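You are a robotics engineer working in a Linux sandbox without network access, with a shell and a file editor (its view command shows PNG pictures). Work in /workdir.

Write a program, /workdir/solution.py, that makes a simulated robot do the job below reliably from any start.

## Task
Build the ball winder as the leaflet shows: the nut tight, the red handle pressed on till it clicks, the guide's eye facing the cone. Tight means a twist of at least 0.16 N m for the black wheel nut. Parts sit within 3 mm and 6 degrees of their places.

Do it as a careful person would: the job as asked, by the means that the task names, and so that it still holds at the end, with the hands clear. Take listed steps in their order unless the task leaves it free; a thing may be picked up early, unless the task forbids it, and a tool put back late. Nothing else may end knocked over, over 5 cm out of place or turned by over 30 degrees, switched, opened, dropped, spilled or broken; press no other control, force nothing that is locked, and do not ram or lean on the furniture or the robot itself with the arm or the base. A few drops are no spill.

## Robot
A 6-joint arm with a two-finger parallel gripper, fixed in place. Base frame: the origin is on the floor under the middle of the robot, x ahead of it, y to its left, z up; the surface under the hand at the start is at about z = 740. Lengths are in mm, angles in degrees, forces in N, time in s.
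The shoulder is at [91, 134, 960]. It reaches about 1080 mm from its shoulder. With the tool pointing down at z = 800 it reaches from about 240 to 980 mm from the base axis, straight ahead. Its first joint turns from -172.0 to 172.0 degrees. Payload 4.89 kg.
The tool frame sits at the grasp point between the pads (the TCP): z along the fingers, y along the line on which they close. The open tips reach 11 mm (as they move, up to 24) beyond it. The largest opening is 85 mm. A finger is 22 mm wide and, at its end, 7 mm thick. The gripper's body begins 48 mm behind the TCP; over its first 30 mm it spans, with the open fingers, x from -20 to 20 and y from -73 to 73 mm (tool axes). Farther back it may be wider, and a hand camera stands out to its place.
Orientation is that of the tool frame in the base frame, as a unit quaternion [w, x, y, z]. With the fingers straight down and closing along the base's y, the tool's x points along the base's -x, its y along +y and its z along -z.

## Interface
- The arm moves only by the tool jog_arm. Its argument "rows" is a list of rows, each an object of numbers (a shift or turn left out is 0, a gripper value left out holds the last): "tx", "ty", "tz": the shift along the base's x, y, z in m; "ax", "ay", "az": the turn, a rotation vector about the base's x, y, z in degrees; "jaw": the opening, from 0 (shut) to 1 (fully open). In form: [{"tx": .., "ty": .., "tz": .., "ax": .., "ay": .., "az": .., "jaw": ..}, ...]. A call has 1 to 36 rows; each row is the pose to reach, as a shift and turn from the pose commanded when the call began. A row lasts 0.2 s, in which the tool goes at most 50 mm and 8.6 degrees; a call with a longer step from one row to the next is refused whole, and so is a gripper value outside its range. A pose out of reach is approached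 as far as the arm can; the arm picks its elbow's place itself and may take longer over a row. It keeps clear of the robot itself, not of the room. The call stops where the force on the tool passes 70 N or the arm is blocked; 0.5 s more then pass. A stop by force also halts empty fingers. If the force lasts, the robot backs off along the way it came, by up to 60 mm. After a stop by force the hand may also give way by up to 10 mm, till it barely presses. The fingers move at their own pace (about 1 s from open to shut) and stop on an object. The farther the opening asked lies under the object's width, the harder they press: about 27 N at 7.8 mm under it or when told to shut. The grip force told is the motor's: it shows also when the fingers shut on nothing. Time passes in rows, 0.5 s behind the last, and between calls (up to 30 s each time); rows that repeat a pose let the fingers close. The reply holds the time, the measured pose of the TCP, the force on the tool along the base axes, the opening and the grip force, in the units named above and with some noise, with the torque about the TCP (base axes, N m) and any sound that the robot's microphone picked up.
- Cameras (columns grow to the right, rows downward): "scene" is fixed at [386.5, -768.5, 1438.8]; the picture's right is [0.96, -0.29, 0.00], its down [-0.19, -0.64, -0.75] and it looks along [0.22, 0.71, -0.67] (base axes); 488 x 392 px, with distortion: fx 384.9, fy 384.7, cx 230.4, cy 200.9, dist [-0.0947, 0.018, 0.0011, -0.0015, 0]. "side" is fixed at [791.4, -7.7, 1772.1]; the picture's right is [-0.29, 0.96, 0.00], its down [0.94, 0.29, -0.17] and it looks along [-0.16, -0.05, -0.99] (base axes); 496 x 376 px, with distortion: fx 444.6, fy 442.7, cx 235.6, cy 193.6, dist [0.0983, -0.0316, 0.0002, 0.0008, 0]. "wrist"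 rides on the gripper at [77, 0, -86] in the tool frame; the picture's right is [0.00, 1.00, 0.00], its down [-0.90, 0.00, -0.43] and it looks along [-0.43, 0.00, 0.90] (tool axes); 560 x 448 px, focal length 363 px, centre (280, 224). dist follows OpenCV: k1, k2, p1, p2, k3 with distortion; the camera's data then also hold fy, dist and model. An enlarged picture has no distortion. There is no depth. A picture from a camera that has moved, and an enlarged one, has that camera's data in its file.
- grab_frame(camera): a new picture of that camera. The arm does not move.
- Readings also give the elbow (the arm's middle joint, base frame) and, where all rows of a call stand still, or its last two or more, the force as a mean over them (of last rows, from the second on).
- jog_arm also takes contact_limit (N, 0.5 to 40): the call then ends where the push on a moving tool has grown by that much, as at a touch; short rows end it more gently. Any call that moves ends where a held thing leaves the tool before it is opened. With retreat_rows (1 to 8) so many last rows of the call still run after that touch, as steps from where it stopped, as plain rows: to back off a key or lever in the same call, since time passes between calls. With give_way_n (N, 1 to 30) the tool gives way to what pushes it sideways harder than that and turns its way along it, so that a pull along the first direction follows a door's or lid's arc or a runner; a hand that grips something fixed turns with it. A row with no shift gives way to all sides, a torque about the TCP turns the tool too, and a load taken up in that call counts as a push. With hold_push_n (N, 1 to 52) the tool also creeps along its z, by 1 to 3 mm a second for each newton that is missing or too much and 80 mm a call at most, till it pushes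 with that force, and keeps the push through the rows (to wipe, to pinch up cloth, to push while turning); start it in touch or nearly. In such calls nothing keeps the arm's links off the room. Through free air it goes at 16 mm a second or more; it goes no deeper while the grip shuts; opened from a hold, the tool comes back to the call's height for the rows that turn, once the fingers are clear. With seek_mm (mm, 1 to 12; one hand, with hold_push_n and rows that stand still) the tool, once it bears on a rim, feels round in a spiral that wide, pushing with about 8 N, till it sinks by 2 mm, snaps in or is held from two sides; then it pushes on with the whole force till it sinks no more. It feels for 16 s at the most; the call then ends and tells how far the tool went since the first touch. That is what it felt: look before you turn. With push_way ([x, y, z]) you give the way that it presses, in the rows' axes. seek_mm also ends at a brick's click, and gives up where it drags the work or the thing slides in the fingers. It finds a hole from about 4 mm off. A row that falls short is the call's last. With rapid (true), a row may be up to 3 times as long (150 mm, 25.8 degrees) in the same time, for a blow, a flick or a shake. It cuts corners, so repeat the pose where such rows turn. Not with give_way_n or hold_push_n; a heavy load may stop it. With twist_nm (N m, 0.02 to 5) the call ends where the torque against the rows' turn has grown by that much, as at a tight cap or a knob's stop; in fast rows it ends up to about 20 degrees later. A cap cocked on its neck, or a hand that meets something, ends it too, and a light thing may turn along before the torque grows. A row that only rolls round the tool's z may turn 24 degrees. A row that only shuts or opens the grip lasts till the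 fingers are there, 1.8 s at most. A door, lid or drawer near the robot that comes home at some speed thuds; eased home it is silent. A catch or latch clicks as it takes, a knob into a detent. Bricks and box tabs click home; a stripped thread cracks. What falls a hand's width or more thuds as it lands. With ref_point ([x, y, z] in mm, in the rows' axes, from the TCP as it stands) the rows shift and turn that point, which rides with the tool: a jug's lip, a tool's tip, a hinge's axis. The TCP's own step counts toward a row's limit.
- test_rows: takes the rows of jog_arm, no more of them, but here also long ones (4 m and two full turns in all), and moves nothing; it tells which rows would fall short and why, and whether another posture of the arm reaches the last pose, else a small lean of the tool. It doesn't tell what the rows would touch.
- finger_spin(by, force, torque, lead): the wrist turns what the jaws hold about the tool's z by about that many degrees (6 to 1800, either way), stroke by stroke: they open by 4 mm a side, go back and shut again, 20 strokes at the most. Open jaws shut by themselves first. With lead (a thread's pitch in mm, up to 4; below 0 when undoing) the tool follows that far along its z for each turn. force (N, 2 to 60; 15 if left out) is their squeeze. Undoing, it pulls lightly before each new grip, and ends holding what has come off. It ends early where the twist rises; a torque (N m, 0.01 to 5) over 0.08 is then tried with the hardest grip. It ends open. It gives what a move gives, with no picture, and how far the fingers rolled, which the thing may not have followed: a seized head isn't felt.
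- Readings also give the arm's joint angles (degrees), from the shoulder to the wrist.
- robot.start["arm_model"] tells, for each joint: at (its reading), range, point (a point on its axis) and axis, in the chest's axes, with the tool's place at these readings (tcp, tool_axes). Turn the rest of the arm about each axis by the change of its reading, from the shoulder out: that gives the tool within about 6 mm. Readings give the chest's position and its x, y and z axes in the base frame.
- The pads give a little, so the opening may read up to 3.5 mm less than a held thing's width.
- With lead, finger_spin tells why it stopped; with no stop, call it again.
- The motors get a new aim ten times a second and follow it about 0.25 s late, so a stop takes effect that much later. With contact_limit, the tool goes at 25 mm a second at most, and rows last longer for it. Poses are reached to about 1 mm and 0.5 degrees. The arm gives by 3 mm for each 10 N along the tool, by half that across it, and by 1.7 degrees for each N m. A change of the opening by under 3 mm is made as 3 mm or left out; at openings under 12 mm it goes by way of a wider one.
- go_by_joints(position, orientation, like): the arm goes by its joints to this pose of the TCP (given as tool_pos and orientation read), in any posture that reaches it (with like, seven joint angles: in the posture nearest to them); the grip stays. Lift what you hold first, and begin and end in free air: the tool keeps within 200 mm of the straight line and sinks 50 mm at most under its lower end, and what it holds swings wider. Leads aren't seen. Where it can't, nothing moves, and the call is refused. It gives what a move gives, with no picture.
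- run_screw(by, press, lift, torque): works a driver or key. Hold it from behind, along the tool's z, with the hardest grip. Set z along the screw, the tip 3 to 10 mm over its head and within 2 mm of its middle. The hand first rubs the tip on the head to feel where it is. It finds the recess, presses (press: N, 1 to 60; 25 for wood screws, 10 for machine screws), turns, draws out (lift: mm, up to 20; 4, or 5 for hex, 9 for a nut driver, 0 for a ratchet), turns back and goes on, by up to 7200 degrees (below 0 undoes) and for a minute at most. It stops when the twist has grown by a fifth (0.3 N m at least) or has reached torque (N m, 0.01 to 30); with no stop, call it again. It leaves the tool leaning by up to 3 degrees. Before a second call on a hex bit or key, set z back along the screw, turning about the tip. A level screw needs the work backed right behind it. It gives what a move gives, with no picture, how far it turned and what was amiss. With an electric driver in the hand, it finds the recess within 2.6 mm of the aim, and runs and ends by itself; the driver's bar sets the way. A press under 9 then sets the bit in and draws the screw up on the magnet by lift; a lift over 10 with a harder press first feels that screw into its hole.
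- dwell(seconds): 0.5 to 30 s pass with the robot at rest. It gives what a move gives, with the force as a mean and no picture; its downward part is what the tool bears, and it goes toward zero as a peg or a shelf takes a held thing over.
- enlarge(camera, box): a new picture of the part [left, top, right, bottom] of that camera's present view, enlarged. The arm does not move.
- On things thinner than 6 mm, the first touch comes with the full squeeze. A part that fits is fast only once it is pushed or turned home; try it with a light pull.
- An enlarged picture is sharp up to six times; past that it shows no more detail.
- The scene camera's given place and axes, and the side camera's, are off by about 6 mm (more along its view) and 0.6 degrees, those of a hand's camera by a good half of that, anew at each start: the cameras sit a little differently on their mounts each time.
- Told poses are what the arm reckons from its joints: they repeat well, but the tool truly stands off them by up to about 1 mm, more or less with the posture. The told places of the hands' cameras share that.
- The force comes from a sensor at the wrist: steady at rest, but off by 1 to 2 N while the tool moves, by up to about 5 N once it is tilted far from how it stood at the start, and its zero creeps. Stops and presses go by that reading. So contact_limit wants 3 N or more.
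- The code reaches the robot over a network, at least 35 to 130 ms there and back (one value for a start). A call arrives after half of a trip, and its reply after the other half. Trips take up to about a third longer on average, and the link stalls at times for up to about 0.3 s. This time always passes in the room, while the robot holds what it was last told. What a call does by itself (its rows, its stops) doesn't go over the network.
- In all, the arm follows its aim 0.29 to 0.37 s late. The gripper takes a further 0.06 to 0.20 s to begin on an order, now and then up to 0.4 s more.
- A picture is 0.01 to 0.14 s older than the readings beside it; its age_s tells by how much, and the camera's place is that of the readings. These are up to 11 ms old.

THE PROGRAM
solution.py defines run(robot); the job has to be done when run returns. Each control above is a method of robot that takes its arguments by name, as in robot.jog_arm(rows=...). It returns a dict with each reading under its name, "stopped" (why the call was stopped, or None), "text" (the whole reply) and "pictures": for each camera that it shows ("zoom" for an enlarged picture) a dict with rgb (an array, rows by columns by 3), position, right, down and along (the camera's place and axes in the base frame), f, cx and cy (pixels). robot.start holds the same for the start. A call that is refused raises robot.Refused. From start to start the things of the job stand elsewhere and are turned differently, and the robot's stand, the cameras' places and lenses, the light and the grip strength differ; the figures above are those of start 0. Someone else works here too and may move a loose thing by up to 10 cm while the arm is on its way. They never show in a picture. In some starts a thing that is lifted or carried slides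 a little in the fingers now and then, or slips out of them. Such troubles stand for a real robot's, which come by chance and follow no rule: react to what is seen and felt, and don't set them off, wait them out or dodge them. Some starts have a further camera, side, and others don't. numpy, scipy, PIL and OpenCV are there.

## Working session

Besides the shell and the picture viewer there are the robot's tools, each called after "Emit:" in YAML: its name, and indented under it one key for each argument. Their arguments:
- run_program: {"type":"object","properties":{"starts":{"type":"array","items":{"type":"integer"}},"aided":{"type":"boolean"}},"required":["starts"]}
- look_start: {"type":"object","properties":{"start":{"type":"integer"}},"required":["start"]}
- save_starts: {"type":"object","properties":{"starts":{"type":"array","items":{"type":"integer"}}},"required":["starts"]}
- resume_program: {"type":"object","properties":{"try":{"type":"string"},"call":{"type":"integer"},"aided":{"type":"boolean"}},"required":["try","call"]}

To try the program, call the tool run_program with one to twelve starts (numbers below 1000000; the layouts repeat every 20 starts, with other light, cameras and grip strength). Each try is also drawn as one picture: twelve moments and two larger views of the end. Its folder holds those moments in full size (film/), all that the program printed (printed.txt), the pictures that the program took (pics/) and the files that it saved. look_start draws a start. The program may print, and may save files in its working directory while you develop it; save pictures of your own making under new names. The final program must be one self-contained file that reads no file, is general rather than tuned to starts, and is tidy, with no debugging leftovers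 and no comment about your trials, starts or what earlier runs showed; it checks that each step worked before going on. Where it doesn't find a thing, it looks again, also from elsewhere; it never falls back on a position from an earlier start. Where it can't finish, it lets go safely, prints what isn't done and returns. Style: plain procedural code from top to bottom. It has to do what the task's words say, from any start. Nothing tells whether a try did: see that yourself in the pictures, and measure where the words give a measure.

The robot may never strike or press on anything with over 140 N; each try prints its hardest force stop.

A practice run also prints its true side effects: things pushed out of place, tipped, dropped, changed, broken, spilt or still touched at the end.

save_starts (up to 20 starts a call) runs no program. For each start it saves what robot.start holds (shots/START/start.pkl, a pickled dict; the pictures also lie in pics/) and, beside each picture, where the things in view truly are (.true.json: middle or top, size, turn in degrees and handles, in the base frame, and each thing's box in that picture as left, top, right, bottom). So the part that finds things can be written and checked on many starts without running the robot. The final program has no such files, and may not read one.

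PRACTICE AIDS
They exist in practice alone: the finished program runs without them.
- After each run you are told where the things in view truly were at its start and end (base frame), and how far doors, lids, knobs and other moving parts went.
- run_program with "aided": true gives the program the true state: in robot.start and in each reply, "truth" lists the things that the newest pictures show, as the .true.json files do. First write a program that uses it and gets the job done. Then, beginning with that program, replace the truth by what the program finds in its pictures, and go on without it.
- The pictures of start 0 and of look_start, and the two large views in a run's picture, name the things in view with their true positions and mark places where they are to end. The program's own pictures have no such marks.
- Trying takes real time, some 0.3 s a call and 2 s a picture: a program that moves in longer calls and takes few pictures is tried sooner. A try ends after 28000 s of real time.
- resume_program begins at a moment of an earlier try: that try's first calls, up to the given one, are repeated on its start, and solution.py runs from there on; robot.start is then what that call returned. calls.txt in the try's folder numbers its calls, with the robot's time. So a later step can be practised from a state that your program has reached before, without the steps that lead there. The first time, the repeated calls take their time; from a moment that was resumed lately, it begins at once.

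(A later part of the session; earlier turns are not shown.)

```bash
cd /workdir; cat src/c_fit.py src/d_arm.py
```

```text
# ---------------------------------------------------------------- fitting shapes to pictures


def pixels(view, points):
    """Pixel places of points given in the camera's frame."""
    return points[..., :2] / np.maximum(points[..., 2:], 1.0) * view["f"] + view["middle"]


def sample(image, places):
    flat = places.reshape(-1, places.shape[-2], 2).astype(np.float32)
    values = cv2.remap(image, flat[..., 0], flat[..., 1], cv2.INTER_LINEAR, borderMode=cv2.BORDER_REPLICATE)
    return values.reshape(places.shape[:-1] + image.shape[2:])


def hidden(points, thing, pose, margin):
    """Which points (camera's frame) the thing covers, grown by the margin."""
    back = inverse(pose)
    local, eye = carry(back, points), back[:3, 3]
    covered = np.zeros(len(points), bool)
    for faces in thing["faces"]:
        near = faces[:, :3] @ eye + faces[:, 3] - margin
        far = local @ faces[:, :3].T + faces[:, 3] - margin
        cut = near / np.where(np.abs(near - far) < 1e-9, 1e-9, near - far)
        enter = np.where(near > 0, np.where(far > 0, 2.0, cut), 0.0).max(1)
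        leave = np.where((near <= 0) & (far > 0), cut, 1.0).min(1)
        covered |= enter < leave
    return covered


def outline(thing, pose, view, covers):
    """Points (thing's frame) on the edges that the camera should see, and their normals in the picture."""
    flat = pixels(view, carry(pose, thing["points"]))
    loops = [span[cv2.convexHull(flat[span].astype(np.float32), returnPoints=False).ravel()]
             for span in thing["solids"]] + thing["rims"]
    first, second = np.concatenate(loops), np.concatenate([np.roll(loop, -1) for loop in loops])
    step = flat[second] - flat[first]
    length = np.linalg.norm(step, axis=1) + 1e-9
    ends = np.cumsum(length)
    along = np.arange(0.0, ends[-1], max(np.clip(ends[-1] / 500, 1.0, 5.0), ends[-1] / 4000))
    index = np.searchsorted(ends, along)
    share = (1 - (ends[index] - along) / length[index])[:, None]
    points = thing["points"][first[index]] * (1 - share) + thing["points"][second[index]] * share
    normal = (step / length[:, None])[index][:, ::-1] * [1, -1]
    ahead = carry(pose, points)
    place = pixels(view, ahead)
    seen = (place > 3).all(1) & (place < view["size"] - 4).all(1) & (ahead[:, 2] > 30)
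    seen[seen] = ~hidden(ahead[seen], thing, pose, -0.25)
    for other, other_pose, margin in covers:
        seen[seen] = ~hidden(ahead[seen], other, other_pose, margin)
    return points[seen], normal[seen]


def contrast(view, places, normal, blur):
    """Colour step across the normals; places is (..., points, 2)."""
    if blur not in view["slopes"]:
        smooth = cv2.GaussianBlur(view["lab"], (0, 0), blur)
        view["slopes"][blur] = [cv2.Sobel(smooth, cv2.CV_32F, k, 1 - k, scale=blur / 3.2) for k in (1, 0)]
    across, down = view["slopes"][blur]
    return np.linalg.norm(sample(across, places) * normal[:, :1] + sample(down, places) * normal[:, 1:], axis=-1)


def nearest_edges(view, place, normal, reach):
    """Offset along each normal to the best edge within reach (pixels), and a weight for it."""
    offsets = np.arange(-np.ceil(reach) - 1, np.ceil(reach) + 1.1, 0.5)
    power = contrast(view, place + offsets[:, None, None] * normal, normal, 1.0)
    inner = power[1:-1]
    peaks = (inner >= power[:-2]) & (inner > power[2:])
    merit = np.sqrt(inner) * peaks * np.exp(-0.5 * (offsets[1:-1, None] / reach) ** 2)
    best, column = merit.argmax(0) + 1, np.arange(len(place))
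    before, top, after = (power[np.clip(best + k, 0, len(offsets) - 1), column] for k in (-2, 0, 2))
    offset = offsets[best] + np.clip(0.5 * (before - after) / np.minimum(before - 2 * top + after, -1e-6), -1, 1)
    return offset, np.clip((top - 1.8) / 5.0, 0, 1) * (merit.max(0) > 0)


def linearise(thing, view, placing, x, covers):
    """The outline's pixels and normals, their change with each unknown, and the size of a pixel in mm."""
    pose = placing(x, view)
    points, normal = outline(thing, pose, view, covers(view))
    if len(points) < 12:
        return None
    ahead = carry(pose, points)
    place = pixels(view, ahead)
    change = [pixels(view, carry(placing(x + 0.01 * unit, view), points)) - place for unit in np.eye(len(x))]
    return place, normal, np.array(change) / 0.01, ahead[:, 2].mean() / view["f"]


def rough_fit(thing, view, placing, spread, covers):
    """Random search for the unknowns that lay the outline on the strongest edges."""
    draws = np.random.default_rng(0).uniform(-1, 1, (900, len(spread)))
    draws[0] = 0
    x = np.zeros(len(spread))
    for width, blur_mm in ((2.0, 1.2), (0.8, 0.7), (0.3, 0.4)):
        line = linearise(thing, view, placing, x, covers)
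        if line is None:
            break
        place, normal, change, scale = line
        thin = slice(None, None, 1 + len(place) // 160)
        steps = draws * spread * width
        moved = place[thin] + np.einsum("hk,knc->hnc", steps, change[:, thin])
        power = contrast(view, moved, normal[thin], float(np.clip(round(blur_mm / scale), 1, 8)))
        stray = (((x + steps) / np.maximum(spread, 1e-6)) ** 2).sum(1)
        x = x + steps[((power / (power + 12.0)).mean(1) - 0.002 * stray).argmax()]
    return x


def fine_fit(thing, views, placing, spread, covers, x=None, reaches=(1.5, 1.0, 0.7, 0.5, 0.5)):
    """Robust least squares on the edges; gives the unknowns and the share of the outline that lies on edges."""
    spread = np.maximum(spread, 1e-4)
    x = np.zeros(len(spread)) if x is None else x
    quality = 0.0
    for reach in reaches:
        slopes, gaps, weights, slack = [], [], [], []
        for view in views:
            line = linearise(thing, view, placing, x, covers)
            if line is None:
                continue
            place, normal, change, scale = line
            offset, weight = nearest_edges(view, place, normal, max(reach / scale, 1.5))
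            slopes.append((change * normal).sum(2).T * scale)
            gaps.append(offset * scale)
            weights.append(weight)
            slack.append(np.full(len(place), max(0.4, scale)))
        if not gaps:
            return x, 0.0
        slopes, gaps, weights, slack = map(np.concatenate, (slopes, gaps, weights, slack))
        noise = np.maximum(reach, slack) / 2.5
        step = np.zeros(len(x))
        for _ in range(6):
            trust = weights / (noise ** 2 + (gaps - slopes @ step) ** 2) * 40 * len(views) / len(gaps)
            step = np.linalg.solve((slopes.T * trust) @ slopes + np.diag(spread ** -2.0),
                                   (slopes.T * trust) @ gaps - x / spread ** 2)
        x = x + step
        quality = float(np.mean((weights > 0.15) & (np.abs(gaps - slopes @ step) < slack)))
    return x, quality


def covers_in(view, others):
    """All that may hide a thing: the fingers, and others given as (shape, pose in the base frame)."""
    return view["covers"] + [(other, inverse(view["eye"]) @ pose, 0.6) for other, pose in others]


def refine(thing, view, pose, spread, axes=None, others=(), rough=True):
    """Better pose (base frame) of a thing in one picture, and how well it fits.

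    spread: how far it may shift (mm) and turn (degrees) in the given frame, by default the base's axes at
    its middle.  others: (shape, pose) of things that may stand in front of it.
    """
    axes = shift(*carry(pose, thing["middle"])) if axes is None else axes
    before, after = inverse(view["eye"]) @ axes, inverse(axes) @ pose
    covered, spread = covers_in(view, others), np.asarray(spread, float)

    def placing(x, _):
        return before @ nudge(x) @ after

    starts = [np.zeros(6)] + ([rough_fit(thing, view, placing, spread, lambda _: covered)] if rough else [])
    x, quality = max((fine_fit(thing, [view], placing, spread, lambda _: covered, start) for start in starts),
                     key=lambda result: result[1])
    return axes @ nudge(x) @ after, quality


# ---------------------------------------------------------------- the arm and its hand

DOWN = np.diag([-1.0, 1.0, -1.0, 1.0])
CAMERA = shift(77, 0, -86.9) @ turn(-25.5 * Y) @ turn(90 * Z)
SHOULDER = np.array([60.0, 0.0, 960.0])
UPPER_ARM, FOREARM = 425.0, 392.0
ROLL_LIMIT = 168.0
OPEN = 85.0


class Trouble(Exception):
    """A step went wrong and has to be begun again."""


def tip_reach(width):
    """How far the finger tips stand past the TCP."""
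    return float(np.interp(width, [0, 18, 28, 36, 45, 60, 85], [23.8, 24.0, 23.5, 22.8, 21.6, 18.9, 11.2]))


def beads(start, end, radius):
    count = 2 + int(np.linalg.norm(np.subtract(end, start)) / radius / 1.1)
    return np.column_stack([np.linspace(start, end, count), np.full(count, radius)])


@functools.lru_cache(maxsize=64)
def hand_beads(width):
    """The hand as spheres (x, y, z, radius) in the tool's frame."""
    half, tip = width / 2, tip_reach(width)
    finger = [beads((-9, half + y, tip - 2), (9, half + y, tip - 2), 2.0) for y in (2, 5)]
    for side in (1, -1):
        finger += [beads((7.5 * side, half + 3.5, tip - 5), (7.5 * side, half + 3.5, tip - 38), 3.6),
                   beads((4.5 * side, half + 7, tip - 12), (4.5 * side, half + 7, tip - 38), 7.0),
                   beads((6 * side, half + 9, tip - 47), (6 * side, half + 20, tip - 53), 12.5),
                   beads((6 * side, half + 20, tip - 53), (6 * side, 52, -72 - 0.3 * width), 13.5)]
    finger = np.vstack(finger)
    body = [beads((0, -22, -68), (0, 22, -68), 21), beads((0, 0, -108), (0, 0, -180), 41),
            beads((35, 0, -130), (85, 0, -105), 10), beads((86, 0, -103), (86, 0, -105), 25),
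            beads((-42, 0, -98), (-42, 0, -122), 24)]
    return np.vstack([finger, finger * [1, -1, 1, 1]] + body)


def finger_shape(width):
    """What the fingers hide from the hand's camera."""
    half, tip = width / 2, tip_reach(width)
    pad = np.vstack([oblong(-11, 11, half, half + 7, tip), oblong(-11, 11, half, half + 13.5, tip - 7),
                     oblong(-11, 11, half, half + 13.5, tip - 38)])
    links = np.vstack([oblong(-15, 15, half - 1, half + 15, tip - 36), oblong(-20, 20, half - 2, half + 34, tip - 48),
                       oblong(-20, 20, 5, 70, -75)])
    return shape([piece * [1, side, 1] for piece in (pad, links) for side in (1, -1)])


def wrist_axes(position, axis):
    """The wrist's centre, the direction of the arm's level joints, and the wrist's link, for a TCP and tool axis."""
    wrist = position - 242 * axis
    span = max(np.hypot(*(wrist - SHOULDER)[:2]), 135.0)
    swing = np.radians(bearing(wrist - SHOULDER)) - np.arcsin(134 / span)
    side = np.array([-np.sin(swing), np.cos(swing), 0.0])
    link = np.cross(axis, side)
    return wrist, side, link / max(np.linalg.norm(link), 1e-6)


def wrist_roll(tool):
    """The last joint's angle at this pose."""
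    link = wrist_axes(tool[:3, 3], tool[:3, 2])[2]
    return float(np.degrees(np.arctan2(link @ tool[:3, 1], -link @ tool[:3, 0])))


def rolled_tool(position, axis, roll):
    link = wrist_axes(position, axis)[2]
    tool = shift(*position)
    tool[:3, :3] = np.column_stack([-link, np.cross(link, axis), axis])
    return tool @ turn(roll * Z)


def arm_beads(tool):
    """The wrist and forearm as spheres in the base frame; None where the pose is out of easy reach."""
    axis = tool[:3, 2]
    wrist, side, link = wrist_axes(tool[:3, 3], axis)
    end = wrist - 100 * link - 127 * side
    line = end - SHOULDER - 7 * side
    stretch = np.linalg.norm(line)
    if not 230 < stretch < 808 or abs(axis @ side) > 0.88 or abs(wrist_roll(tool)) > ROLL_LIMIT:
        return None
    part = (stretch ** 2 + UPPER_ARM ** 2 - FOREARM ** 2) / (2 * stretch)
    elbow = end - line + (part * line + np.sqrt(UPPER_ARM ** 2 - part ** 2) * np.cross(line, side)) / stretch
    return np.vstack([beads(wrist + 50 * axis, wrist - 20 * axis, 46), beads(wrist, wrist - 120 * link, 46),
                      beads(wrist - 100 * link, end - 20 * side, 50), beads(end, elbow, 46)])


def room_left(spheres, things):
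    """Least gap between spheres (base frame) and things given as (shape, pose)."""
    least = 200.0
    for thing, pose in things:
        local = carry(inverse(pose), spheres[:, :3])
        near = np.linalg.norm(local - thing["middle"], axis=1) - thing["radius"] - spheres[:, 3] < least
        if near.any():
            least = min(least, (distances(thing, local[near]) - spheres[near, 3]).min())
    return least


def placed(frame, spheres):
    return np.column_stack([carry(frame, spheres[:, :3]), spheres[:, 3]])


def clearance(world, tool, width, things, load=None):
    """Least gap of hand, arm and load to the things, and to the bench; both negative if out of reach."""
    arm = arm_beads(tool)
    if arm is None:
        return -100.0, -100.0
    hand = hand_beads(round(width))
    spheres = np.vstack([arm, placed(tool, hand if load is None else np.vstack([hand, load]))])
    return room_left(spheres, things), (spheres[:, 2] - spheres[:, 3]).min() - world["bench"]


def filling(thing):
    """Spheres that fill a thing."""
    low, high = thing["points"].min(0), thing["points"].max(0)
    grid = np.stack(np.meshgrid(*[np.linspace(a + 4, b - 4, 2 + int((b - a) / 11)) for a, b in zip(low, high)]), -1)
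    grid = grid.reshape(-1, 3)
    grid = grid[distances(thing, grid) < 1]
    return np.column_stack([grid, np.full(len(grid), 5.0)])


def obstacles(world, but=None):
    things = [(SHAPES[thing["kind"]], thing["pose"]) for thing in world["loose"] if thing is not but]
    things += [(SHAPES[thing["kind"]], thing["pose"]) for thing in world["built"].values() if thing is not but]
    if world["leaflet"] is None:
        return [(UNSEEN, shift(z=world["bench"] + 280))]
    return things + [(BOARD, world["board"]), (LEAFLET_ROOM, world["leaflet"])]


# ---------------------------------------------------------------- moving


def note(world, reply, aim=None):
    """Take the readings of a reply; aim is the pose that was commanded, if the call ran to its end."""
    w, x, y, z = reply["orientation"]
    tool = shift(*reply["tool_pos"] + world["offset"])
    tool[:3, :3] = Rotation.from_quat([x, y, z, w]).as_matrix()
    if aim is None or reply["stopped"] or np.linalg.norm((tool - aim)[:3, 3]) > 1.5:
        aim = tool
    else:
        position = 0.8 * aim[:3, 3] + 0.2 * tool[:3, 3]
        aim = turn(0.5 * turn_between(aim, tool)) @ aim
        aim[:3, 3] = position
    world.update(tool=tool, aim=aim, width=reply["width"], reply=reply)
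    world["heard"] += str(reply.get("heard", ""))
    held = world["held"]
    if held and (world["width"] < PARTS[held["kind"]]["width"] - 6 or "left the tool" in str(reply["stopped"])):
        world.update(held=None, lost=np.append(tool[:2, 3], world["bench"]))
        trace("SLIP", held["kind"], tool @ held["grip"], said(reply))
        raise Trouble(f"the {held['kind']} has slipped out of the fingers")
    return reply


def row(origin, pose):
    values = [*(pose - origin)[:3, 3] / 1000, *turn_between(origin, pose)]
    return dict(zip(("tx", "ty", "tz", "ax", "ay", "az"), map(float, values)))


def follow(world, poses, **options):
    """Run through poses, one for each row, in as many calls as that takes."""
    while True:
        rows = []
        for pose in poses[:36]:
            if rows and np.linalg.norm(turn_between(world["aim"], pose)) > 160:
                break
            rows.append(row(world["aim"], pose))
        reply = note(world, world["robot"].jog_arm(rows=rows, **options), poses[len(rows) - 1])
        poses = poses[len(rows):]
        if "out of reach" in reply["text"]:
            raise Trouble("a pose was out of the arm's reach")
        if reply["stopped"] or not poses:
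            return reply


def straight(start, goal, pace=30.0, eased=True):
    """Poses on the straight way between two poses, at most pace mm apart."""
    way, spin = (goal - start)[:3, 3], turn_between(start, goal)
    count = max(np.linalg.norm(way) / pace, np.linalg.norm(spin) / 7.0, 0.01)
    poses = []
    for share in shares(count, eased):
        pose = turn(share * spin) @ start
        pose[:3, 3] = start[:3, 3] + share * way
        poses.append(pose)
    return poses


def shares(count, eased=True):
    """Fractions of a way of count full steps, with a soft start and end."""
    steps = np.ones(int(np.ceil(count)))
    if eased:
        steps = np.concatenate([[0.4], steps, [0.55, 0.2]])
    return np.cumsum(steps) / steps.sum()


def swing(start, goal, pace, bow=0.0):
    """Poses between two poses, on a way bowed toward the robot, with the last joint staying inside its range."""
    way, roll = (goal - start)[:3, 3], wrist_roll(start)
    rolling = wrist_roll(goal) - roll
    aside = np.cross(Z, way) * 4 * bow * np.sign(np.cross(Z, way) @ (SHOULDER - start[:3, 3]))
    tipping = np.cross(start[:3, 2], goal[:3, 2])
    tipping *= angle_between(start[:3, 2], goal[:3, 2]) / max(np.linalg.norm(tipping), 1e-9)
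    count = max(np.linalg.norm(way + aside) / pace, abs(rolling) / 7.5, 0.01)
    while True:
        poses = [rolled_tool(start[:3, 3] + share * (way + (1 - share) * aside),
                             carry(turn(share * tipping), start[:3, 2]), roll + share * rolling)
                 for share in shares(count)]
        if max(np.linalg.norm(turn_between(a, b)) for a, b in zip([start] + poses, poses)) < 7.9:
            return poses
        count = count * 1.15 + 0.5


def slide(world, goal, pace=25.0):
    """Straight move through free air."""
    if follow(world, straight(world["aim"], goal, pace))["stopped"]:
        raise Trouble("the move was stopped: " + world["reply"]["stopped"])


def feel(world, goal, limit, pace=3.0, **options):
    """Straight move that ends at a touch; tells whether it touched."""
    poses = straight(world["aim"], goal, pace, eased=False)
    return bool(follow(world, poses, contact_limit=limit, **options)["stopped"])


def lifted(pose, height):
    """The pose raised to this height, or as far toward it as the arm reaches."""
    raised = (shift(z=rise) @ pose for rise in np.arange(height - pose[2, 3], 0, -10.0))
    return next((higher for higher in raised if arm_beads(higher) is not None), pose)


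def from_shoulder(pose):
    return np.hypot(*(pose[:3, 3] - SHOULDER)[:2])


def travel(world, goal):
    """Go up, across and down to the goal, at the least height that is clear; a load goes round rather than over.

    A load gets more room than the empty hand, since it may slide or tip in the fingers on the way.
    """
    start, held, things = world["aim"], world["held"], obstacles(world)
    load = None if held is None else placed(held["grip"], filling(SHAPES[held["kind"]]))
    pace, full, bows = (45.0, 20.0, (0, -0.15, -0.3)) if held is None else (35.0, 34.0, (0, 0.2, 0.4, -0.2))

    def room(pose):
        return min(clearance(world, pose, world["width"], things, load))

    least = min(room(goal), 5.0) - 1
    nearest = min(430.0, from_shoulder(start), from_shoulder(goal)) - 15
    lowest = min(start[2, 3], goal[2, 3])
    if held is None and np.linalg.norm((goal - start)[:2, 3]) > 30:
        lowest = max(lowest, world["bench"] + 150)
    for extra in np.arange(0, 500, 15.0):
        first, last = lifted(start, lowest + extra), lifted(goal, lowest + extra)
        ascent = straight(start, first) if first[2, 3] > start[2, 3] + 0.1 else []
        descent = straight(last, goal) if last[2, 3] > goal[2, 3] + 0.1 else []
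        wanted = max(full - extra / 15, least)
        for across in (swing(first, last, pace, bow) for bow in bows):
            if (all(from_shoulder(pose) > nearest and room(pose) >= wanted for pose in [first] + across)
                    and all(room(pose) >= least for pose in descent)):
                if follow(world, ascent + across + descent)["stopped"]:
                    raise Trouble("the move was stopped: " + world["reply"]["stopped"])
                return
    raise Trouble("there is no clear way for the hand")


def set_jaw(world, width):
    aim = world["aim"]
    note(world, world["robot"].jog_arm(rows=[{"jaw": float(np.clip(width / OPEN, 0, 1))}]), aim)
```

```bash
cd /workdir; cat src/e_see.py src/f_find.py
```

```text
# ---------------------------------------------------------------- looking


def make_view(world, picture, on_hand):
    rgb, f = picture["rgb"], picture["f"]
    middle = np.array([picture["cx"], picture["cy"]]) - 0.5
    if "dist" in picture:
        lens = np.array([[f, 0, middle[0]], [0, picture.get("fy", f), middle[1]], [0, 0, 1]])
        plain = np.array([[f, 0, middle[0]], [0, f, middle[1]], [0, 0, 1]])
        rgb = cv2.undistort(rgb, lens, np.asarray(picture["dist"], float), None, plain)
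    told = shift(*picture["position"])
    told[:3, :3] = Rotation.from_matrix(np.column_stack([picture[k] for k in ("right", "down", "along")])).as_matrix()
    view = {"rgb": rgb, "f": f, "middle": middle, "size": np.array(rgb.shape[1::-1]), "told": told, "eye": told,
            "lab": cv2.cvtColor(rgb.astype(np.float32) / 255, cv2.COLOR_RGB2Lab) * np.float32([1, 1.5, 1.5]),
            "slopes": {}, "covers": []}
    if on_hand:
        view["eye"] = told @ world["mount"]
        view["covers"] = [(finger_shape(world["width"]), inverse(CAMERA @ world["mount"]), world["blur"])]
        # The camera's told places are the frame of work; the arm's readings are brought into line with them.
        tool = told @ inverse(CAMERA)
        world["looks"] += 1
        change = (tool - world["tool"])[:3, 3] * max(1 / world["looks"], 0.15)
        world.update(tool=tool, aim=shift(*change) @ world["aim"], offset=world["offset"] + change)
    return view


def picture(world, camera="wrist"):
    return make_view(world, world["robot"].grab_frame(camera=camera)["pictures"][camera], camera == "wrist")


def close_up(world, points, margin):
    """An enlarged picture from the hand that holds these points (base frame) and a margin (mm) round them."""
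    lens = world["lens"]
    ahead = carry(inverse(world["tool"] @ CAMERA @ world["mount"]), points)
    place = pixels(lens, ahead)
    half = np.ptp(place, axis=0) / 2 + margin * lens["f"] / max(ahead[:, 2].min(), 50.0)
    half = max((half / lens["size"]).max(), 0.1) * lens["size"]
    if half[0] > 0.42 * lens["size"][0]:
        return picture(world)
    centre = np.clip((place.min(0) + place.max(0)) / 2, half, lens["size"] - half)
    box = [float(value) for value in (*(centre - half), *(centre + half))]
    return make_view(world, world["robot"].enlarge(camera="wrist", box=box)["pictures"]["zoom"], True)


def look_from(world, point, distance, slants=(25.5, 12, 0, 38, 50), headings=None):
    """Bring the hand's camera to where it looks at the point, slanted by the first angle that can be reached."""
    things, choices = obstacles(world), []
    for rank, slant in enumerate(slants):
        for heading in np.arange(0, 360, 15.0) if headings is None else headings:
            tool = turn(heading * Z) @ turn((25.5 - slant) * Y) @ DOWN
            tool[:3, 3] = point - carry(tool @ CAMERA, distance * Z)
            effort = 400 * rank + abs(wrist_roll(tool) - wrist_roll(world["aim"]))
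            choices.append((effort + 0.3 * abs(wrist_roll(tool)), tool))
    for _, tool in sorted(choices, key=lambda choice: choice[0]):
        if min(clearance(world, tool, world["width"], things)) > 25:
            travel(world, tool)
            return True
    return False


def on_level(view, place, height):
    """The point at this height that a pixel shows."""
    ray = np.append((np.asarray(place) - view["middle"]) / view["f"], 1.0) @ view["eye"][:3, :3].T
    return view["eye"][:3, 3] + ray * (height - view["eye"][2, 3]) / min(ray[2], -1e-3)


def silhouette(view, thing, pose, corner=(0, 0), size=None):
    """Mask of a thing at a pose in the camera's frame."""
    width, height = view["size"] if size is None else size
    mask = np.zeros((height, width), np.uint8)
    ahead = carry(pose, thing["points"])
    flat = np.clip(pixels(view, ahead) - corner, -8000, 8000)
    for span in thing["solids"]:
        if (ahead[span, 2] > 1).any():
            cv2.fillConvexPoly(mask, cv2.convexHull((flat[span] * 8).astype(np.int32)), 1, shift=3)
    return mask


def grown(mask, radius):
    side = 2 * int(np.ceil(radius)) + 1
    return cv2.dilate(mask.astype(np.uint8), cv2.getStructuringElement(cv2.MORPH_ELLIPSE, (side, side)))


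def colour_maps(view):
    """For each colour of the kit, how likely each pixel has it."""
    if "colours" not in view:
        logs = np.log(cv2.GaussianBlur(view["rgb"].astype(np.float32), (0, 0), 0.7) + 4)
        tones = np.dstack([logs[..., 0] - logs[..., 1], logs[..., 2] - logs[..., 1], logs[..., 1]])
        green = (tones[..., 0] < 0.03) & (tones[..., 1] < -0.1) & (tones[..., 2] > 3.6)
        bench = np.median(tones[green], axis=0) if green.sum() > 200 else np.float32([-0.06, -0.3, 4.9])
        odds = {name: sum(np.exp(-0.5 * np.minimum((((tones - bench - mean) / spread) ** 2).sum(2), 60))
                          for mean, spread in modes) for name, modes in COLOURS.items()}
        odds["glare"] = np.clip((view["rgb"][..., :2].min(2) - 225.0) / 20, 0, 1) * np.clip(3 * (tones[..., 2] - bench[2]) - 0.6, 0, 1)
        total = sum(odds.values()) + 1e-4
        view["colours"] = {name: (value / total).astype(np.float32) for name, value in odds.items()}
    return view["colours"]


def bench_area(view):
    """Mask of the bench top, with all that stands on it."""
    green = cv2.morphologyEx((colour_maps(view)["bench"] > 0.5).astype(np.uint8), cv2.MORPH_OPEN, np.ones((5, 5)))
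    count, labels, stats, _ = cv2.connectedComponentsWithStats(green)
    area = np.zeros_like(green)
    if count > 1:
        large = np.isin(labels, 1 + np.flatnonzero(stats[1:, 4] > 0.1 * stats[1:, 4].max()))
        cv2.fillConvexPoly(area, cv2.convexHull(cv2.findNonZero(large.astype(np.uint8))), 1)
    return area


def blobs(view, mask, height, least_area):
    """Middles (base frame, at this height) of the mask's patches of at least that many square mm, largest first."""
    mask = cv2.morphologyEx(mask.astype(np.uint8), cv2.MORPH_OPEN, np.ones((3, 3)))
    count, _, stats, centres = cv2.connectedComponentsWithStats(mask)
    found = []
    for k in 1 + np.argsort(-stats[1:count, 4]):
        point = on_level(view, centres[k], height)
        if stats[k, 4] * (carry(inverse(view["eye"]), point)[2] / view["f"]) ** 2 > least_area:
            found.append(point)
    return found


def match(view, thing, pose, likely, known, reach):
    """Shift a thing on its level, by up to reach mm, to where it best covers the likely pixels; pose and score."""
    seen = inverse(view["eye"]) @ pose
    centre = carry(seen, thing["middle"])
    if centre[2] < 60:
        return pose, 0.0
    scale = view["f"] / centre[2]
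    band, reach = max(2.0, 4 * scale), int(reach * scale) + 2
    flat = pixels(view, carry(seen, thing["points"]))
    corner = np.floor(flat.min(0) - band - 1).astype(int)
    size = np.minimum(np.ceil(flat.max(0) + band + 1).astype(int) - corner, 900)
    inside = silhouette(view, thing, seen, corner, size)
    around = grown(inside, band) - inside
    window = np.float32([[1, 0, reach - corner[0]], [0, 1, reach - corner[1]]])
    likely, known = (cv2.warpAffine(np.float32(image), window, tuple(int(n) for n in size + 2 * reach))
                     for image in (likely * known, known))
    means = []
    for mask in (np.float32(inside), np.float32(around)):
        weight = cv2.matchTemplate(known, mask, cv2.TM_CCORR)
        means.append(cv2.matchTemplate(likely, mask, cv2.TM_CCORR) / np.maximum(weight, 0.7 * mask.sum() + 1))
    _, score, _, best = cv2.minMaxLoc(means[0] - means[1])
    middle = carry(pose, thing["middle"])
    return shift(*on_level(view, pixels(view, centre) + best - reach, middle[2]) - middle) @ pose, score


def resting(thing, attitude, point, level):
    """Pose of a thing with this attitude, its middle over the point, lying on the level."""
    middle = carry(attitude, thing["middle"])
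    return shift(point[0] - middle[0], point[1] - middle[1], level - carry(attitude, thing["points"])[:, 2].min()) @ attitude


def best_match(view, thing, attitudes, point, level, likely, known, reach):
    pose, _ = max((match(view, thing, resting(thing, attitude, point, level), likely, known, reach)
                   for attitude in attitudes), key=lambda result: result[1])
    return match(view, thing, pose, likely, known, 6)


def unhidden(view, things=()):
    """Mask of the pixels that neither the fingers nor the given things take up."""
    covers = [(thing, pose) for thing, pose, _ in view["covers"]]
    covers += [(thing, inverse(view["eye"]) @ pose) for thing, pose in things]
    mask = np.zeros(view["size"][::-1], np.uint8)
    for k, (thing, pose) in enumerate(covers):
        mask |= grown(silhouette(view, thing, pose), 14 if k < len(view["covers"]) else 2)
    return 1 - mask


def spot_board(world, view):
    """Rough pose of the board in a picture, or None; which end is which stays open."""
    likely, known = colour_maps(view)["teak"] + colour_maps(view)["walnut"], unhidden(view)
    attitudes = [turn(heading * Z) for heading in range(0, 180, 6)]
    results = [best_match(view, BOARD, attitudes, point, world["bench"] + rise, likely, known, 60)
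               for point in blobs(view, (likely > 0.5) * bench_area(view) * known, world["bench"] + 15, 6000)[:4]
               for rise in (-14, 0, 14)]
    pose, score = max(results, key=lambda result: result[1], default=(None, 0.0))
    return pose if score > 0.5 else None


def spot_leaflet(world, view):
    """Pose of the leaflet, which stands facing the board, or None.  Goes by its lower edge and its sides."""
    slope = np.array([132, 0, 265]) / 296.0
    edge = [(y * Y, slope) for y in np.linspace(-200, 200, 21)]
    edge += [(210 * side * Y + up * slope, -side * Y) for side in (1, -1) for up in np.linspace(10, 130, 7)]
    probes = np.array([[point + sign * gap * inward for point, inward in edge for gap in (4, 12, 30)] for sign in (1, -1)])
    probes[1, :, 2] = np.maximum(probes[1, :, 2], 0)
    known = np.pad(unhidden(view, [(BOARD, world["board"])])[1:-1, 1:-1], 1)
    green = colour_maps(view)["bench"]
    draws = np.random.default_rng(0).uniform(-1, 1, (2500, 3))
    draws[0] = 0
    best, most = None, 0.45
    for side in (0, 180):
        pose = shift(z=world["bench"] - world["board"][2, 3]) @ world["board"] @ turn(side * Z) @ shift(200)
        for spread in ((140, 200, 15), (30, 40, 6), (8, 10, 2)):
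            poses = np.array([pose @ shift(x, y) @ turn(a * Z) for x, y, a in draws * spread])
            seen = inverse(view["eye"]) @ poses
            inner, outer = (pixels(view, np.einsum("hij,nj->hni", seen[:, :3, :3], points) + seen[:, None, :3, 3])
                            for points in probes)
            scores = (sample((1 - green) * known, inner) * sample(green * known, outer)).mean(1)
            pose = poses[scores.argmax()]
        if scores.max() > most:
            best, most = pose, scores.max()
    return best


# ---------------------------------------------------------------- finding the things


def find_board(world):
    """Find the board and the leaflet from above; the fixed cameras tell where to look first."""
    points = [np.array([650 * np.cos(a), 650 * np.sin(a), world["bench"]]) for a in np.radians([0, 40, 80, -40, -80])]
    for camera in ("side", "scene"):
        if camera in world["robot"].start["pictures"]:
            pose = spot_board(world, picture(world, camera))
            if pose is not None:
                points = [pose[:3, 3], pose[:3, 3] + 70 * pose[:3, 0], pose[:3, 3] - 70 * pose[:3, 0]] + points
    for point in points:
        if not look_from(world, point, 520, (12, 0, 25.5)):
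            continue
        view = picture(world)
        pose = spot_board(world, view)
        if pose is None:
            continue
        zoom = close_up(world, carry(pose, BOARD["points"]), 15)
        pose = refine(BOARD, zoom, pose, (4, 4, 6, 0, 0, 1.5))[0]
        pose, quality = max((refine(FITTINGS, zoom, pose @ turn(end * Z), (1, 1, 0, 0, 0, 0.3)) for end in (0, 180)),
                            key=lambda result: result[1])
        if quality > 0.45:
            error = pose[2, 3] - world["bench"] - BOARD_HEIGHT
            world.update(board=shift(z=-error) @ pose, mount=world["mount"] @ shift(z=error))
            world["leaflet"] = spot_leaflet(world, view)
            if world["leaflet"] is not None:
                world["sights"].append(view)
                return
    raise Trouble("the board with its leaflet is not to be seen")


def measure_board(world, distance, headings):
    """Look at the board from several sides; fit its place and the camera's seat on the hand to all such pictures."""
    board, views = world["board"], world["sights"]
    for heading in np.array(headings) + bearing(board[:3, 3] - SHOULDER):
        if any(look_from(world, carry(board, -10 * Y), distance + more, [25.5], heading + np.array([0, 15, -15]))
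               for more in (0, 40, 80)):
            views.append(picture(world))

    def placing(x, view):
        return inverse(view["told"] @ nudge(x[:6])) @ board @ shift(*x[6:8]) @ turn(x[8] * Z)

    x, quality = fine_fit(BOARD, views, placing, np.array([5, 5, 8, 0.5, 0.5, 0.5, 5, 5, 1]), lambda view: view["covers"],
                          np.append(world["mount"][:3, 3], np.zeros(6)), (8, 6, 5, 4, 3, 2, 1.5, 1, 0.7, 0.5, 0.5))
    trace("calibration", x, quality, len(views))
    if len(views) < 3 or quality < 0.5:
        raise Trouble("the board can't be measured")
    world.update(board=board @ shift(*x[6:8]) @ turn(x[8] * Z), mount=nudge(x[:6]), blur=world["blur"] * 0.45)


def in_the_way(world, but=None):
    """Shapes and poses of the known things that may hide another."""
    things = [thing for thing in world["loose"] + list(world["built"].values()) if thing is not but]
    return [(SHAPES[thing["kind"]], thing["pose"]) for thing in things] + [(LEAFLET, world["leaflet"])]


def missing(world):
    kinds = [kind for kind, _, _ in STEPS.values()] + ["offcut"]
    for thing in world["loose"] + list(world["built"].values()) + ([world["held"]] if world["held"] else []):
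        kinds.remove(thing["kind"])
    return kinds


def level_at(world, point):
    """Height of what a thing would lie on at this point."""
    x, y, _ = carry(inverse(world["board"]), point)
    if "wheel" in world["built"] and np.hypot(x, y - WHEEL_PIN) < 70:
        return world["built"]["wheel"]["pose"][2, 3] + 13
    return world["board"][2, 3] if abs(x) < 60 and abs(y) < 140 else world["bench"]


def likeness(view, kind):
    return sum(colour_maps(view)[colour] for colour in PARTS[kind]["colours"])


def steel(view):
    return colour_maps(view)["black"] + colour_maps(view)["cream"]


def open_to(world, view, kind):
    """Mask of the pixels where a part of this kind would show by its colour; on the wheel, the guide doesn't."""
    return unhidden(view, in_the_way(world, None if kind == "guide" else world["built"].get("wheel")))


def attitudes(kind, rest, step):
    if PARTS[kind]["round"] and abs(rest[2, 2]) > 0.99:
        return [rest]
    return [turn(heading * Z) @ rest for heading in range(0, 360, step)]


def turn_wheel(view, pose, others):
    """The wheel's pose, turned so that its crank pin lies on the picture's edges."""
    covers, scores = covers_in(view, others), []
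    for angle in range(0, 360, 2):
        seen = inverse(view["eye"]) @ pose @ turn(angle * Z)
        points, normal = outline(CRANK_PIN, seen, view, covers)
        blur = float(np.clip(round(0.6 * view["f"] / seen[2, 3]), 1, 6))
        power = contrast(view, pixels(view, carry(seen, points)), normal, blur) if len(points) > 12 else np.zeros(1)
        scores.append((power / (power + 20.0)).mean())
    return refine(CRANK_PIN, view, pose @ turn(2 * np.argmax(scores) * Z), (0.2, 0.2, 0, 0, 0, 1.5), pose, others)


def examine(world, kind, point):
    """Pose of a part that lies in its usual rest near this point, from a close picture, and how well it fits."""
    thing, level, others = SHAPES[kind], level_at(world, point), in_the_way(world)
    reach = thing["radius"] + 8
    view = close_up(world, point + block(-reach, reach, -reach, reach, 0, 0), 0)
    likely, known = likeness(view, kind), unhidden(view, others)
    rough = [best_match(view, thing, [attitude], point, level, likely, known, 25)
             for attitude in attitudes(kind, PARTS[kind]["rests"][0], 360 if kind == "wheel" else 20)]
    least = max(0.25, 0.8 * max(score for _, score in rough))
    pose, quality = max((refine(thing, view, pose, (2, 2, 0, 0, 0, 0 if len(rough) == 1 else 7), others=others)
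                         for pose, score in rough if score > least), key=lambda result: result[1], default=(None, 0.0))
    if kind == "wheel" and pose is not None:
        pose, sure = turn_wheel(view, pose, others)
        quality = min(quality, sure)
    return pose, quality


def skin_of(kind):
    """Points spread evenly over a part's surface, from its middle; their normals; and which lie on a steel pin."""
    thing = SHAPES[kind]
    cloud = np.random.default_rng(0).uniform(thing["points"].min(0), thing["points"].max(0), (20000, 3))
    depth = [distances(thing, cloud + 0.1 * step) for step in (0, X, Y, Z)]
    chosen = np.flatnonzero((depth[0] < 0) & (depth[0] > -1))[:240]
    normals = (np.array(depth[1:]) - depth[0]).T[chosen] / 0.1
    on_pin = (distances({"faces": thing["faces"][-1:]}, cloud[chosen]) < 0) & (kind in ("wheel", "spindle"))
    return cloud[chosen] - normals * depth[0][chosen, None] - thing["middle"], normals, on_pin


def climb(world, kind, views, point):
    """Poses near the point at which the part best covers its colours in all views, the best first."""
    radius, rng, count = SHAPES[kind]["radius"], np.random.default_rng(0), 80
    skin, normals, on_pin = skin_of(kind)
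    maps = [np.float32(np.dstack([2 * likeness(view, kind) - 1, 6 * steel(view) - 1]) * open_to(world, view, kind)[..., None])
            for view in views]

    def merit(turns, middles, blur):
        points = skin @ turns.swapaxes(-1, -2) + middles[..., None, :]
        x, y, z = np.moveaxis(carry(inverse(world["board"]), points), -1, 0)
        total = -8.0 * (z < -BOARD_HEIGHT * ((np.abs(x) > 58) | (np.abs(y) > 138)) - 2)
        for view, image in zip(views, maps):
            back, sight = inverse(view["eye"]), view["eye"][:3, 3] - point
            soft = cv2.GaussianBlur(image, (0, 0), blur * view["f"] / carry(back, point)[2])
            values = sample(soft, pixels(view, carry(back, points)))
            total += np.where(on_pin, values[..., 1], values[..., 0]) * np.abs(sight / np.linalg.norm(sight) @ turns @ normals.T)
        return total.mean(-1)

    turns = Rotation.random(4000, rng).as_matrix()
    middles = point + rng.uniform((-35, -35, -20), (35, 35, 60), (4000, 3))
    order = np.argsort(-merit(turns, middles, radius / 6))[:count]
    turns, middles = turns[order], middles[order]
    for step in np.geomspace(radius / 4, 0.3, 30):
        draws = rng.normal(0, step, (12, count, 6))
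        draws[0] = 0
        spins = Rotation.from_rotvec(draws[..., 3:].reshape(-1, 3) * 1.5 / radius).as_matrix()
        turns, middles = spins.reshape(12, count, 3, 3) @ turns, middles + 0.6 * draws[..., :3]
        scores = merit(turns, middles, 0.4 + step / 3)
        turns, middles = turns[scores.argmax(0), range(count)], middles[scores.argmax(0), range(count)]
    poses = np.tile(np.eye(4), (count, 1, 1))
    poses[:, :3, :3], poses[:, :3, 3] = turns, middles - turns @ SHAPES[kind]["middle"]
    return [poses[k] for k in np.argsort(-scores.max(0)) if scores[:, k].max() > 0.07 * len(views)]


def fit_freely(world, kind, views, point):
    """Pose of a part that may lie any way near the point, from several views, and how well it fits."""
    thing, others = SHAPES[kind], in_the_way(world) + [(BOARD, world["board"])]
    starts = []
    for pose in climb(world, kind, views, point):
        axes = (2,) if PARTS[kind]["round"] or kind == "wheel" else (0, 2)
        if all(max(angle_between(pose[:3, k], other[:3, k]) for k in axes) > 12 for other in starts):
            starts.append(pose)
    best = (None, 0.0)
    for start in starts[:14]:
        def moved(x):
            return start @ shift(*thing["middle"]) @ nudge(x) @ shift(*-thing["middle"])

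        x, quality = fine_fit(thing, views, lambda x, view: inverse(view["eye"]) @ moved(x), np.array([4, 4, 4, 10, 10, 10]),
                              lambda view: covers_in(view, others), reaches=(3, 2, 1.5, 1, 0.7, 0.5, 0.5))
        points = carry(moved(x), thing["points"])
        afloat = abs(min(point[2] - level_at(world, point) for point in points))
        trace("free", start, moved(x), quality, afloat)
        best = max(best, (moved(x), quality - 0.04 * np.clip(afloat - 1, 0, 3)), key=lambda result: result[1])
    pose, quality = best
    if kind == "bush" and quality and pose[2, 2] < 0:
        pose = pose @ shift(z=2 * thing["middle"][2]) @ turn(180 * X)
    if kind == "wheel" and quality:
        pose = turn_wheel(views[-1], pose, others)[0]
    return pose, quality


def locate(world, kind, point):
    """Look at a part from several sides, and add it to the known things, however it lies."""
    reach, views = SHAPES[kind]["radius"] + 22, []
    for heading in bearing(point - SHOULDER) + np.array([-120, -40, 40, 120]):
        if look_from(world, point, 190 + reach, (25.5, 38, 12), heading + np.array([0, 15, -15])):
            views.append(close_up(world, point + block(-reach, reach, -reach, reach, -10, 30), 0))
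    pose, quality = fit_freely(world, kind, views, point) if len(views) > 1 else (None, 0.0)
    trace("located", kind, len(views), point, pose, quality)
    if quality > 0.5:
        world["loose"].append({"kind": kind, "pose": pose})
    else:
        world["dismissed"].append((kind, point))


def is_dismissed(world, kind, point):
    return any(other == kind and np.linalg.norm((place - point)[:2]) < 20 for other, place in world["dismissed"])


def take_stock(world):
    """Take a picture; forget the parts that are gone from their places and add those that are newly seen."""
    view, unclear = picture(world), []
    for thing in list(world["loose"]):
        known = unhidden(view, in_the_way(world, thing))
        inside = silhouette(view, SHAPES[thing["kind"]], inverse(view["eye"]) @ thing["pose"])
        if in_frame(view, thing) and (inside * known).sum() > 0.85 * inside.sum():
            core = cv2.erode(inside, np.ones((3, 3))) * known > 0
            if (colour_maps(view)["bench"][core] > 0.6).mean() > 0.3:
                forget(world, thing)
    for kind in sorted(missing(world), key=lambda kind: -SHAPES[kind]["radius"]):
        thing, likely = SHAPES[kind], likeness(view, kind)
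        known = open_to(world, view, kind)
        rests = PARTS[kind]["rests"][:None if world["ready"] else 1]
        found = []
        for point in blobs(view, (likely > 0.5) * known * bench_area(view), world["bench"] + thing["middle"][2], 100)[:8]:
            found.append(best_match(view, thing, [a for rest in rests for a in attitudes(kind, rest, 30)], point,
                                    level_at(world, point), likely, known, 0.6 * thing["radius"] + 8))
        for pose, score in sorted(found, key=lambda result: -result[1])[:3]:
            point = carry(pose, thing["middle"])
            if score > 0.3 and in_frame(view, {"kind": kind, "pose": pose}) and not is_dismissed(world, kind, point):
                pose, quality = examine(world, kind, point)
                trace("examined", kind, round(score, 2), round(quality, 2), pose)
                # A nut that has gone astray may lie upside down, which one picture doesn't tell.
                if quality > 0.8 and kind != "nut" or quality > 0.55 and not world["ready"]:
                    world["loose"].append({"kind": kind, "pose": pose})
                    break
                unclear.append((score, kind, point))
    for _, kind, point in sorted(unclear, key=lambda entry: -entry[0]):
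        if world["ready"] and kind != "offcut" and kind in missing(world) and not is_dismissed(world, kind, point):
            locate(world, kind, point)
    return view


def in_frame(view, thing):
    ahead = carry(inverse(view["eye"]) @ thing["pose"], SHAPES[thing["kind"]]["points"])
    place = pixels(view, ahead)
    return bool((ahead[:, 2] > 60).all() and ((place > 0) & (place < view["size"])).all(1).mean() > 0.9)


def is_loose(world, thing):
    return any(other is thing for other in world["loose"])


def forget(world, thing):
    world["loose"] = [other for other in world["loose"] if other is not thing]


def bench_point(world, behind, along):
    """The point on the bench so far behind the board's middle, seen from the robot, and so far along the board."""
    away = np.sign(world["board"][:3, 0] @ (world["board"][:3, 3] - SHOULDER))
    return carry(world["board"], [away * behind, along, -BOARD_HEIGHT])


def survey(world, first):
    """Look at this point from above, then over the bench from one place after the other, till all parts are known."""
    places = [(0, 0), (0, -300), (0, 300), (-220, -300), (-220, 300), (150, -330), (150, 330), (-250, 0), (80, 0),
              (-100, -560), (-100, 560)]
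    points = [first] + sorted((bench_point(world, x, y) for x, y in places), key=lambda p: np.linalg.norm(p - first))
    set_jaw(world, OPEN)
    for slants, distance in (((0, 12, 25.5), 520), ((25.5, 12, 38), 400)):
        for count, point in enumerate(points):
            if look_from(world, point, distance, slants):
                take_stock(world)
                if not missing(world) or missing(world) == ["offcut"] and (count > 6 or slants[0] or world["ready"]):
                    return


def look_again(world, thing):
    """Refit a loose thing from where the hand is; tells whether it is still there."""
    kind, others = thing["kind"], in_the_way(world, thing) + [(FITTINGS, world["board"])]
    view = close_up(world, carry(thing["pose"], SHAPES[kind]["points"]), 7)
    turning = 0 if kind == "wheel" or PARTS[kind]["round"] and abs(thing["pose"][2, 2]) > 0.98 else 3
    pose, quality = refine(SHAPES[kind], view, thing["pose"], (2.5, 2.5, 0, 0, 0, turning), others=others)
    if kind == "wheel":
        pose = refine(CRANK_PIN, view, pose, (0.1, 0.1, 0, 0, 0, 1.5), pose, others)[0]
    trace("look again", kind, (pose - thing["pose"])[:3, 3], pose, quality)
    if quality > 0.55:
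        thing["pose"] = pose
    return quality > 0.55
```

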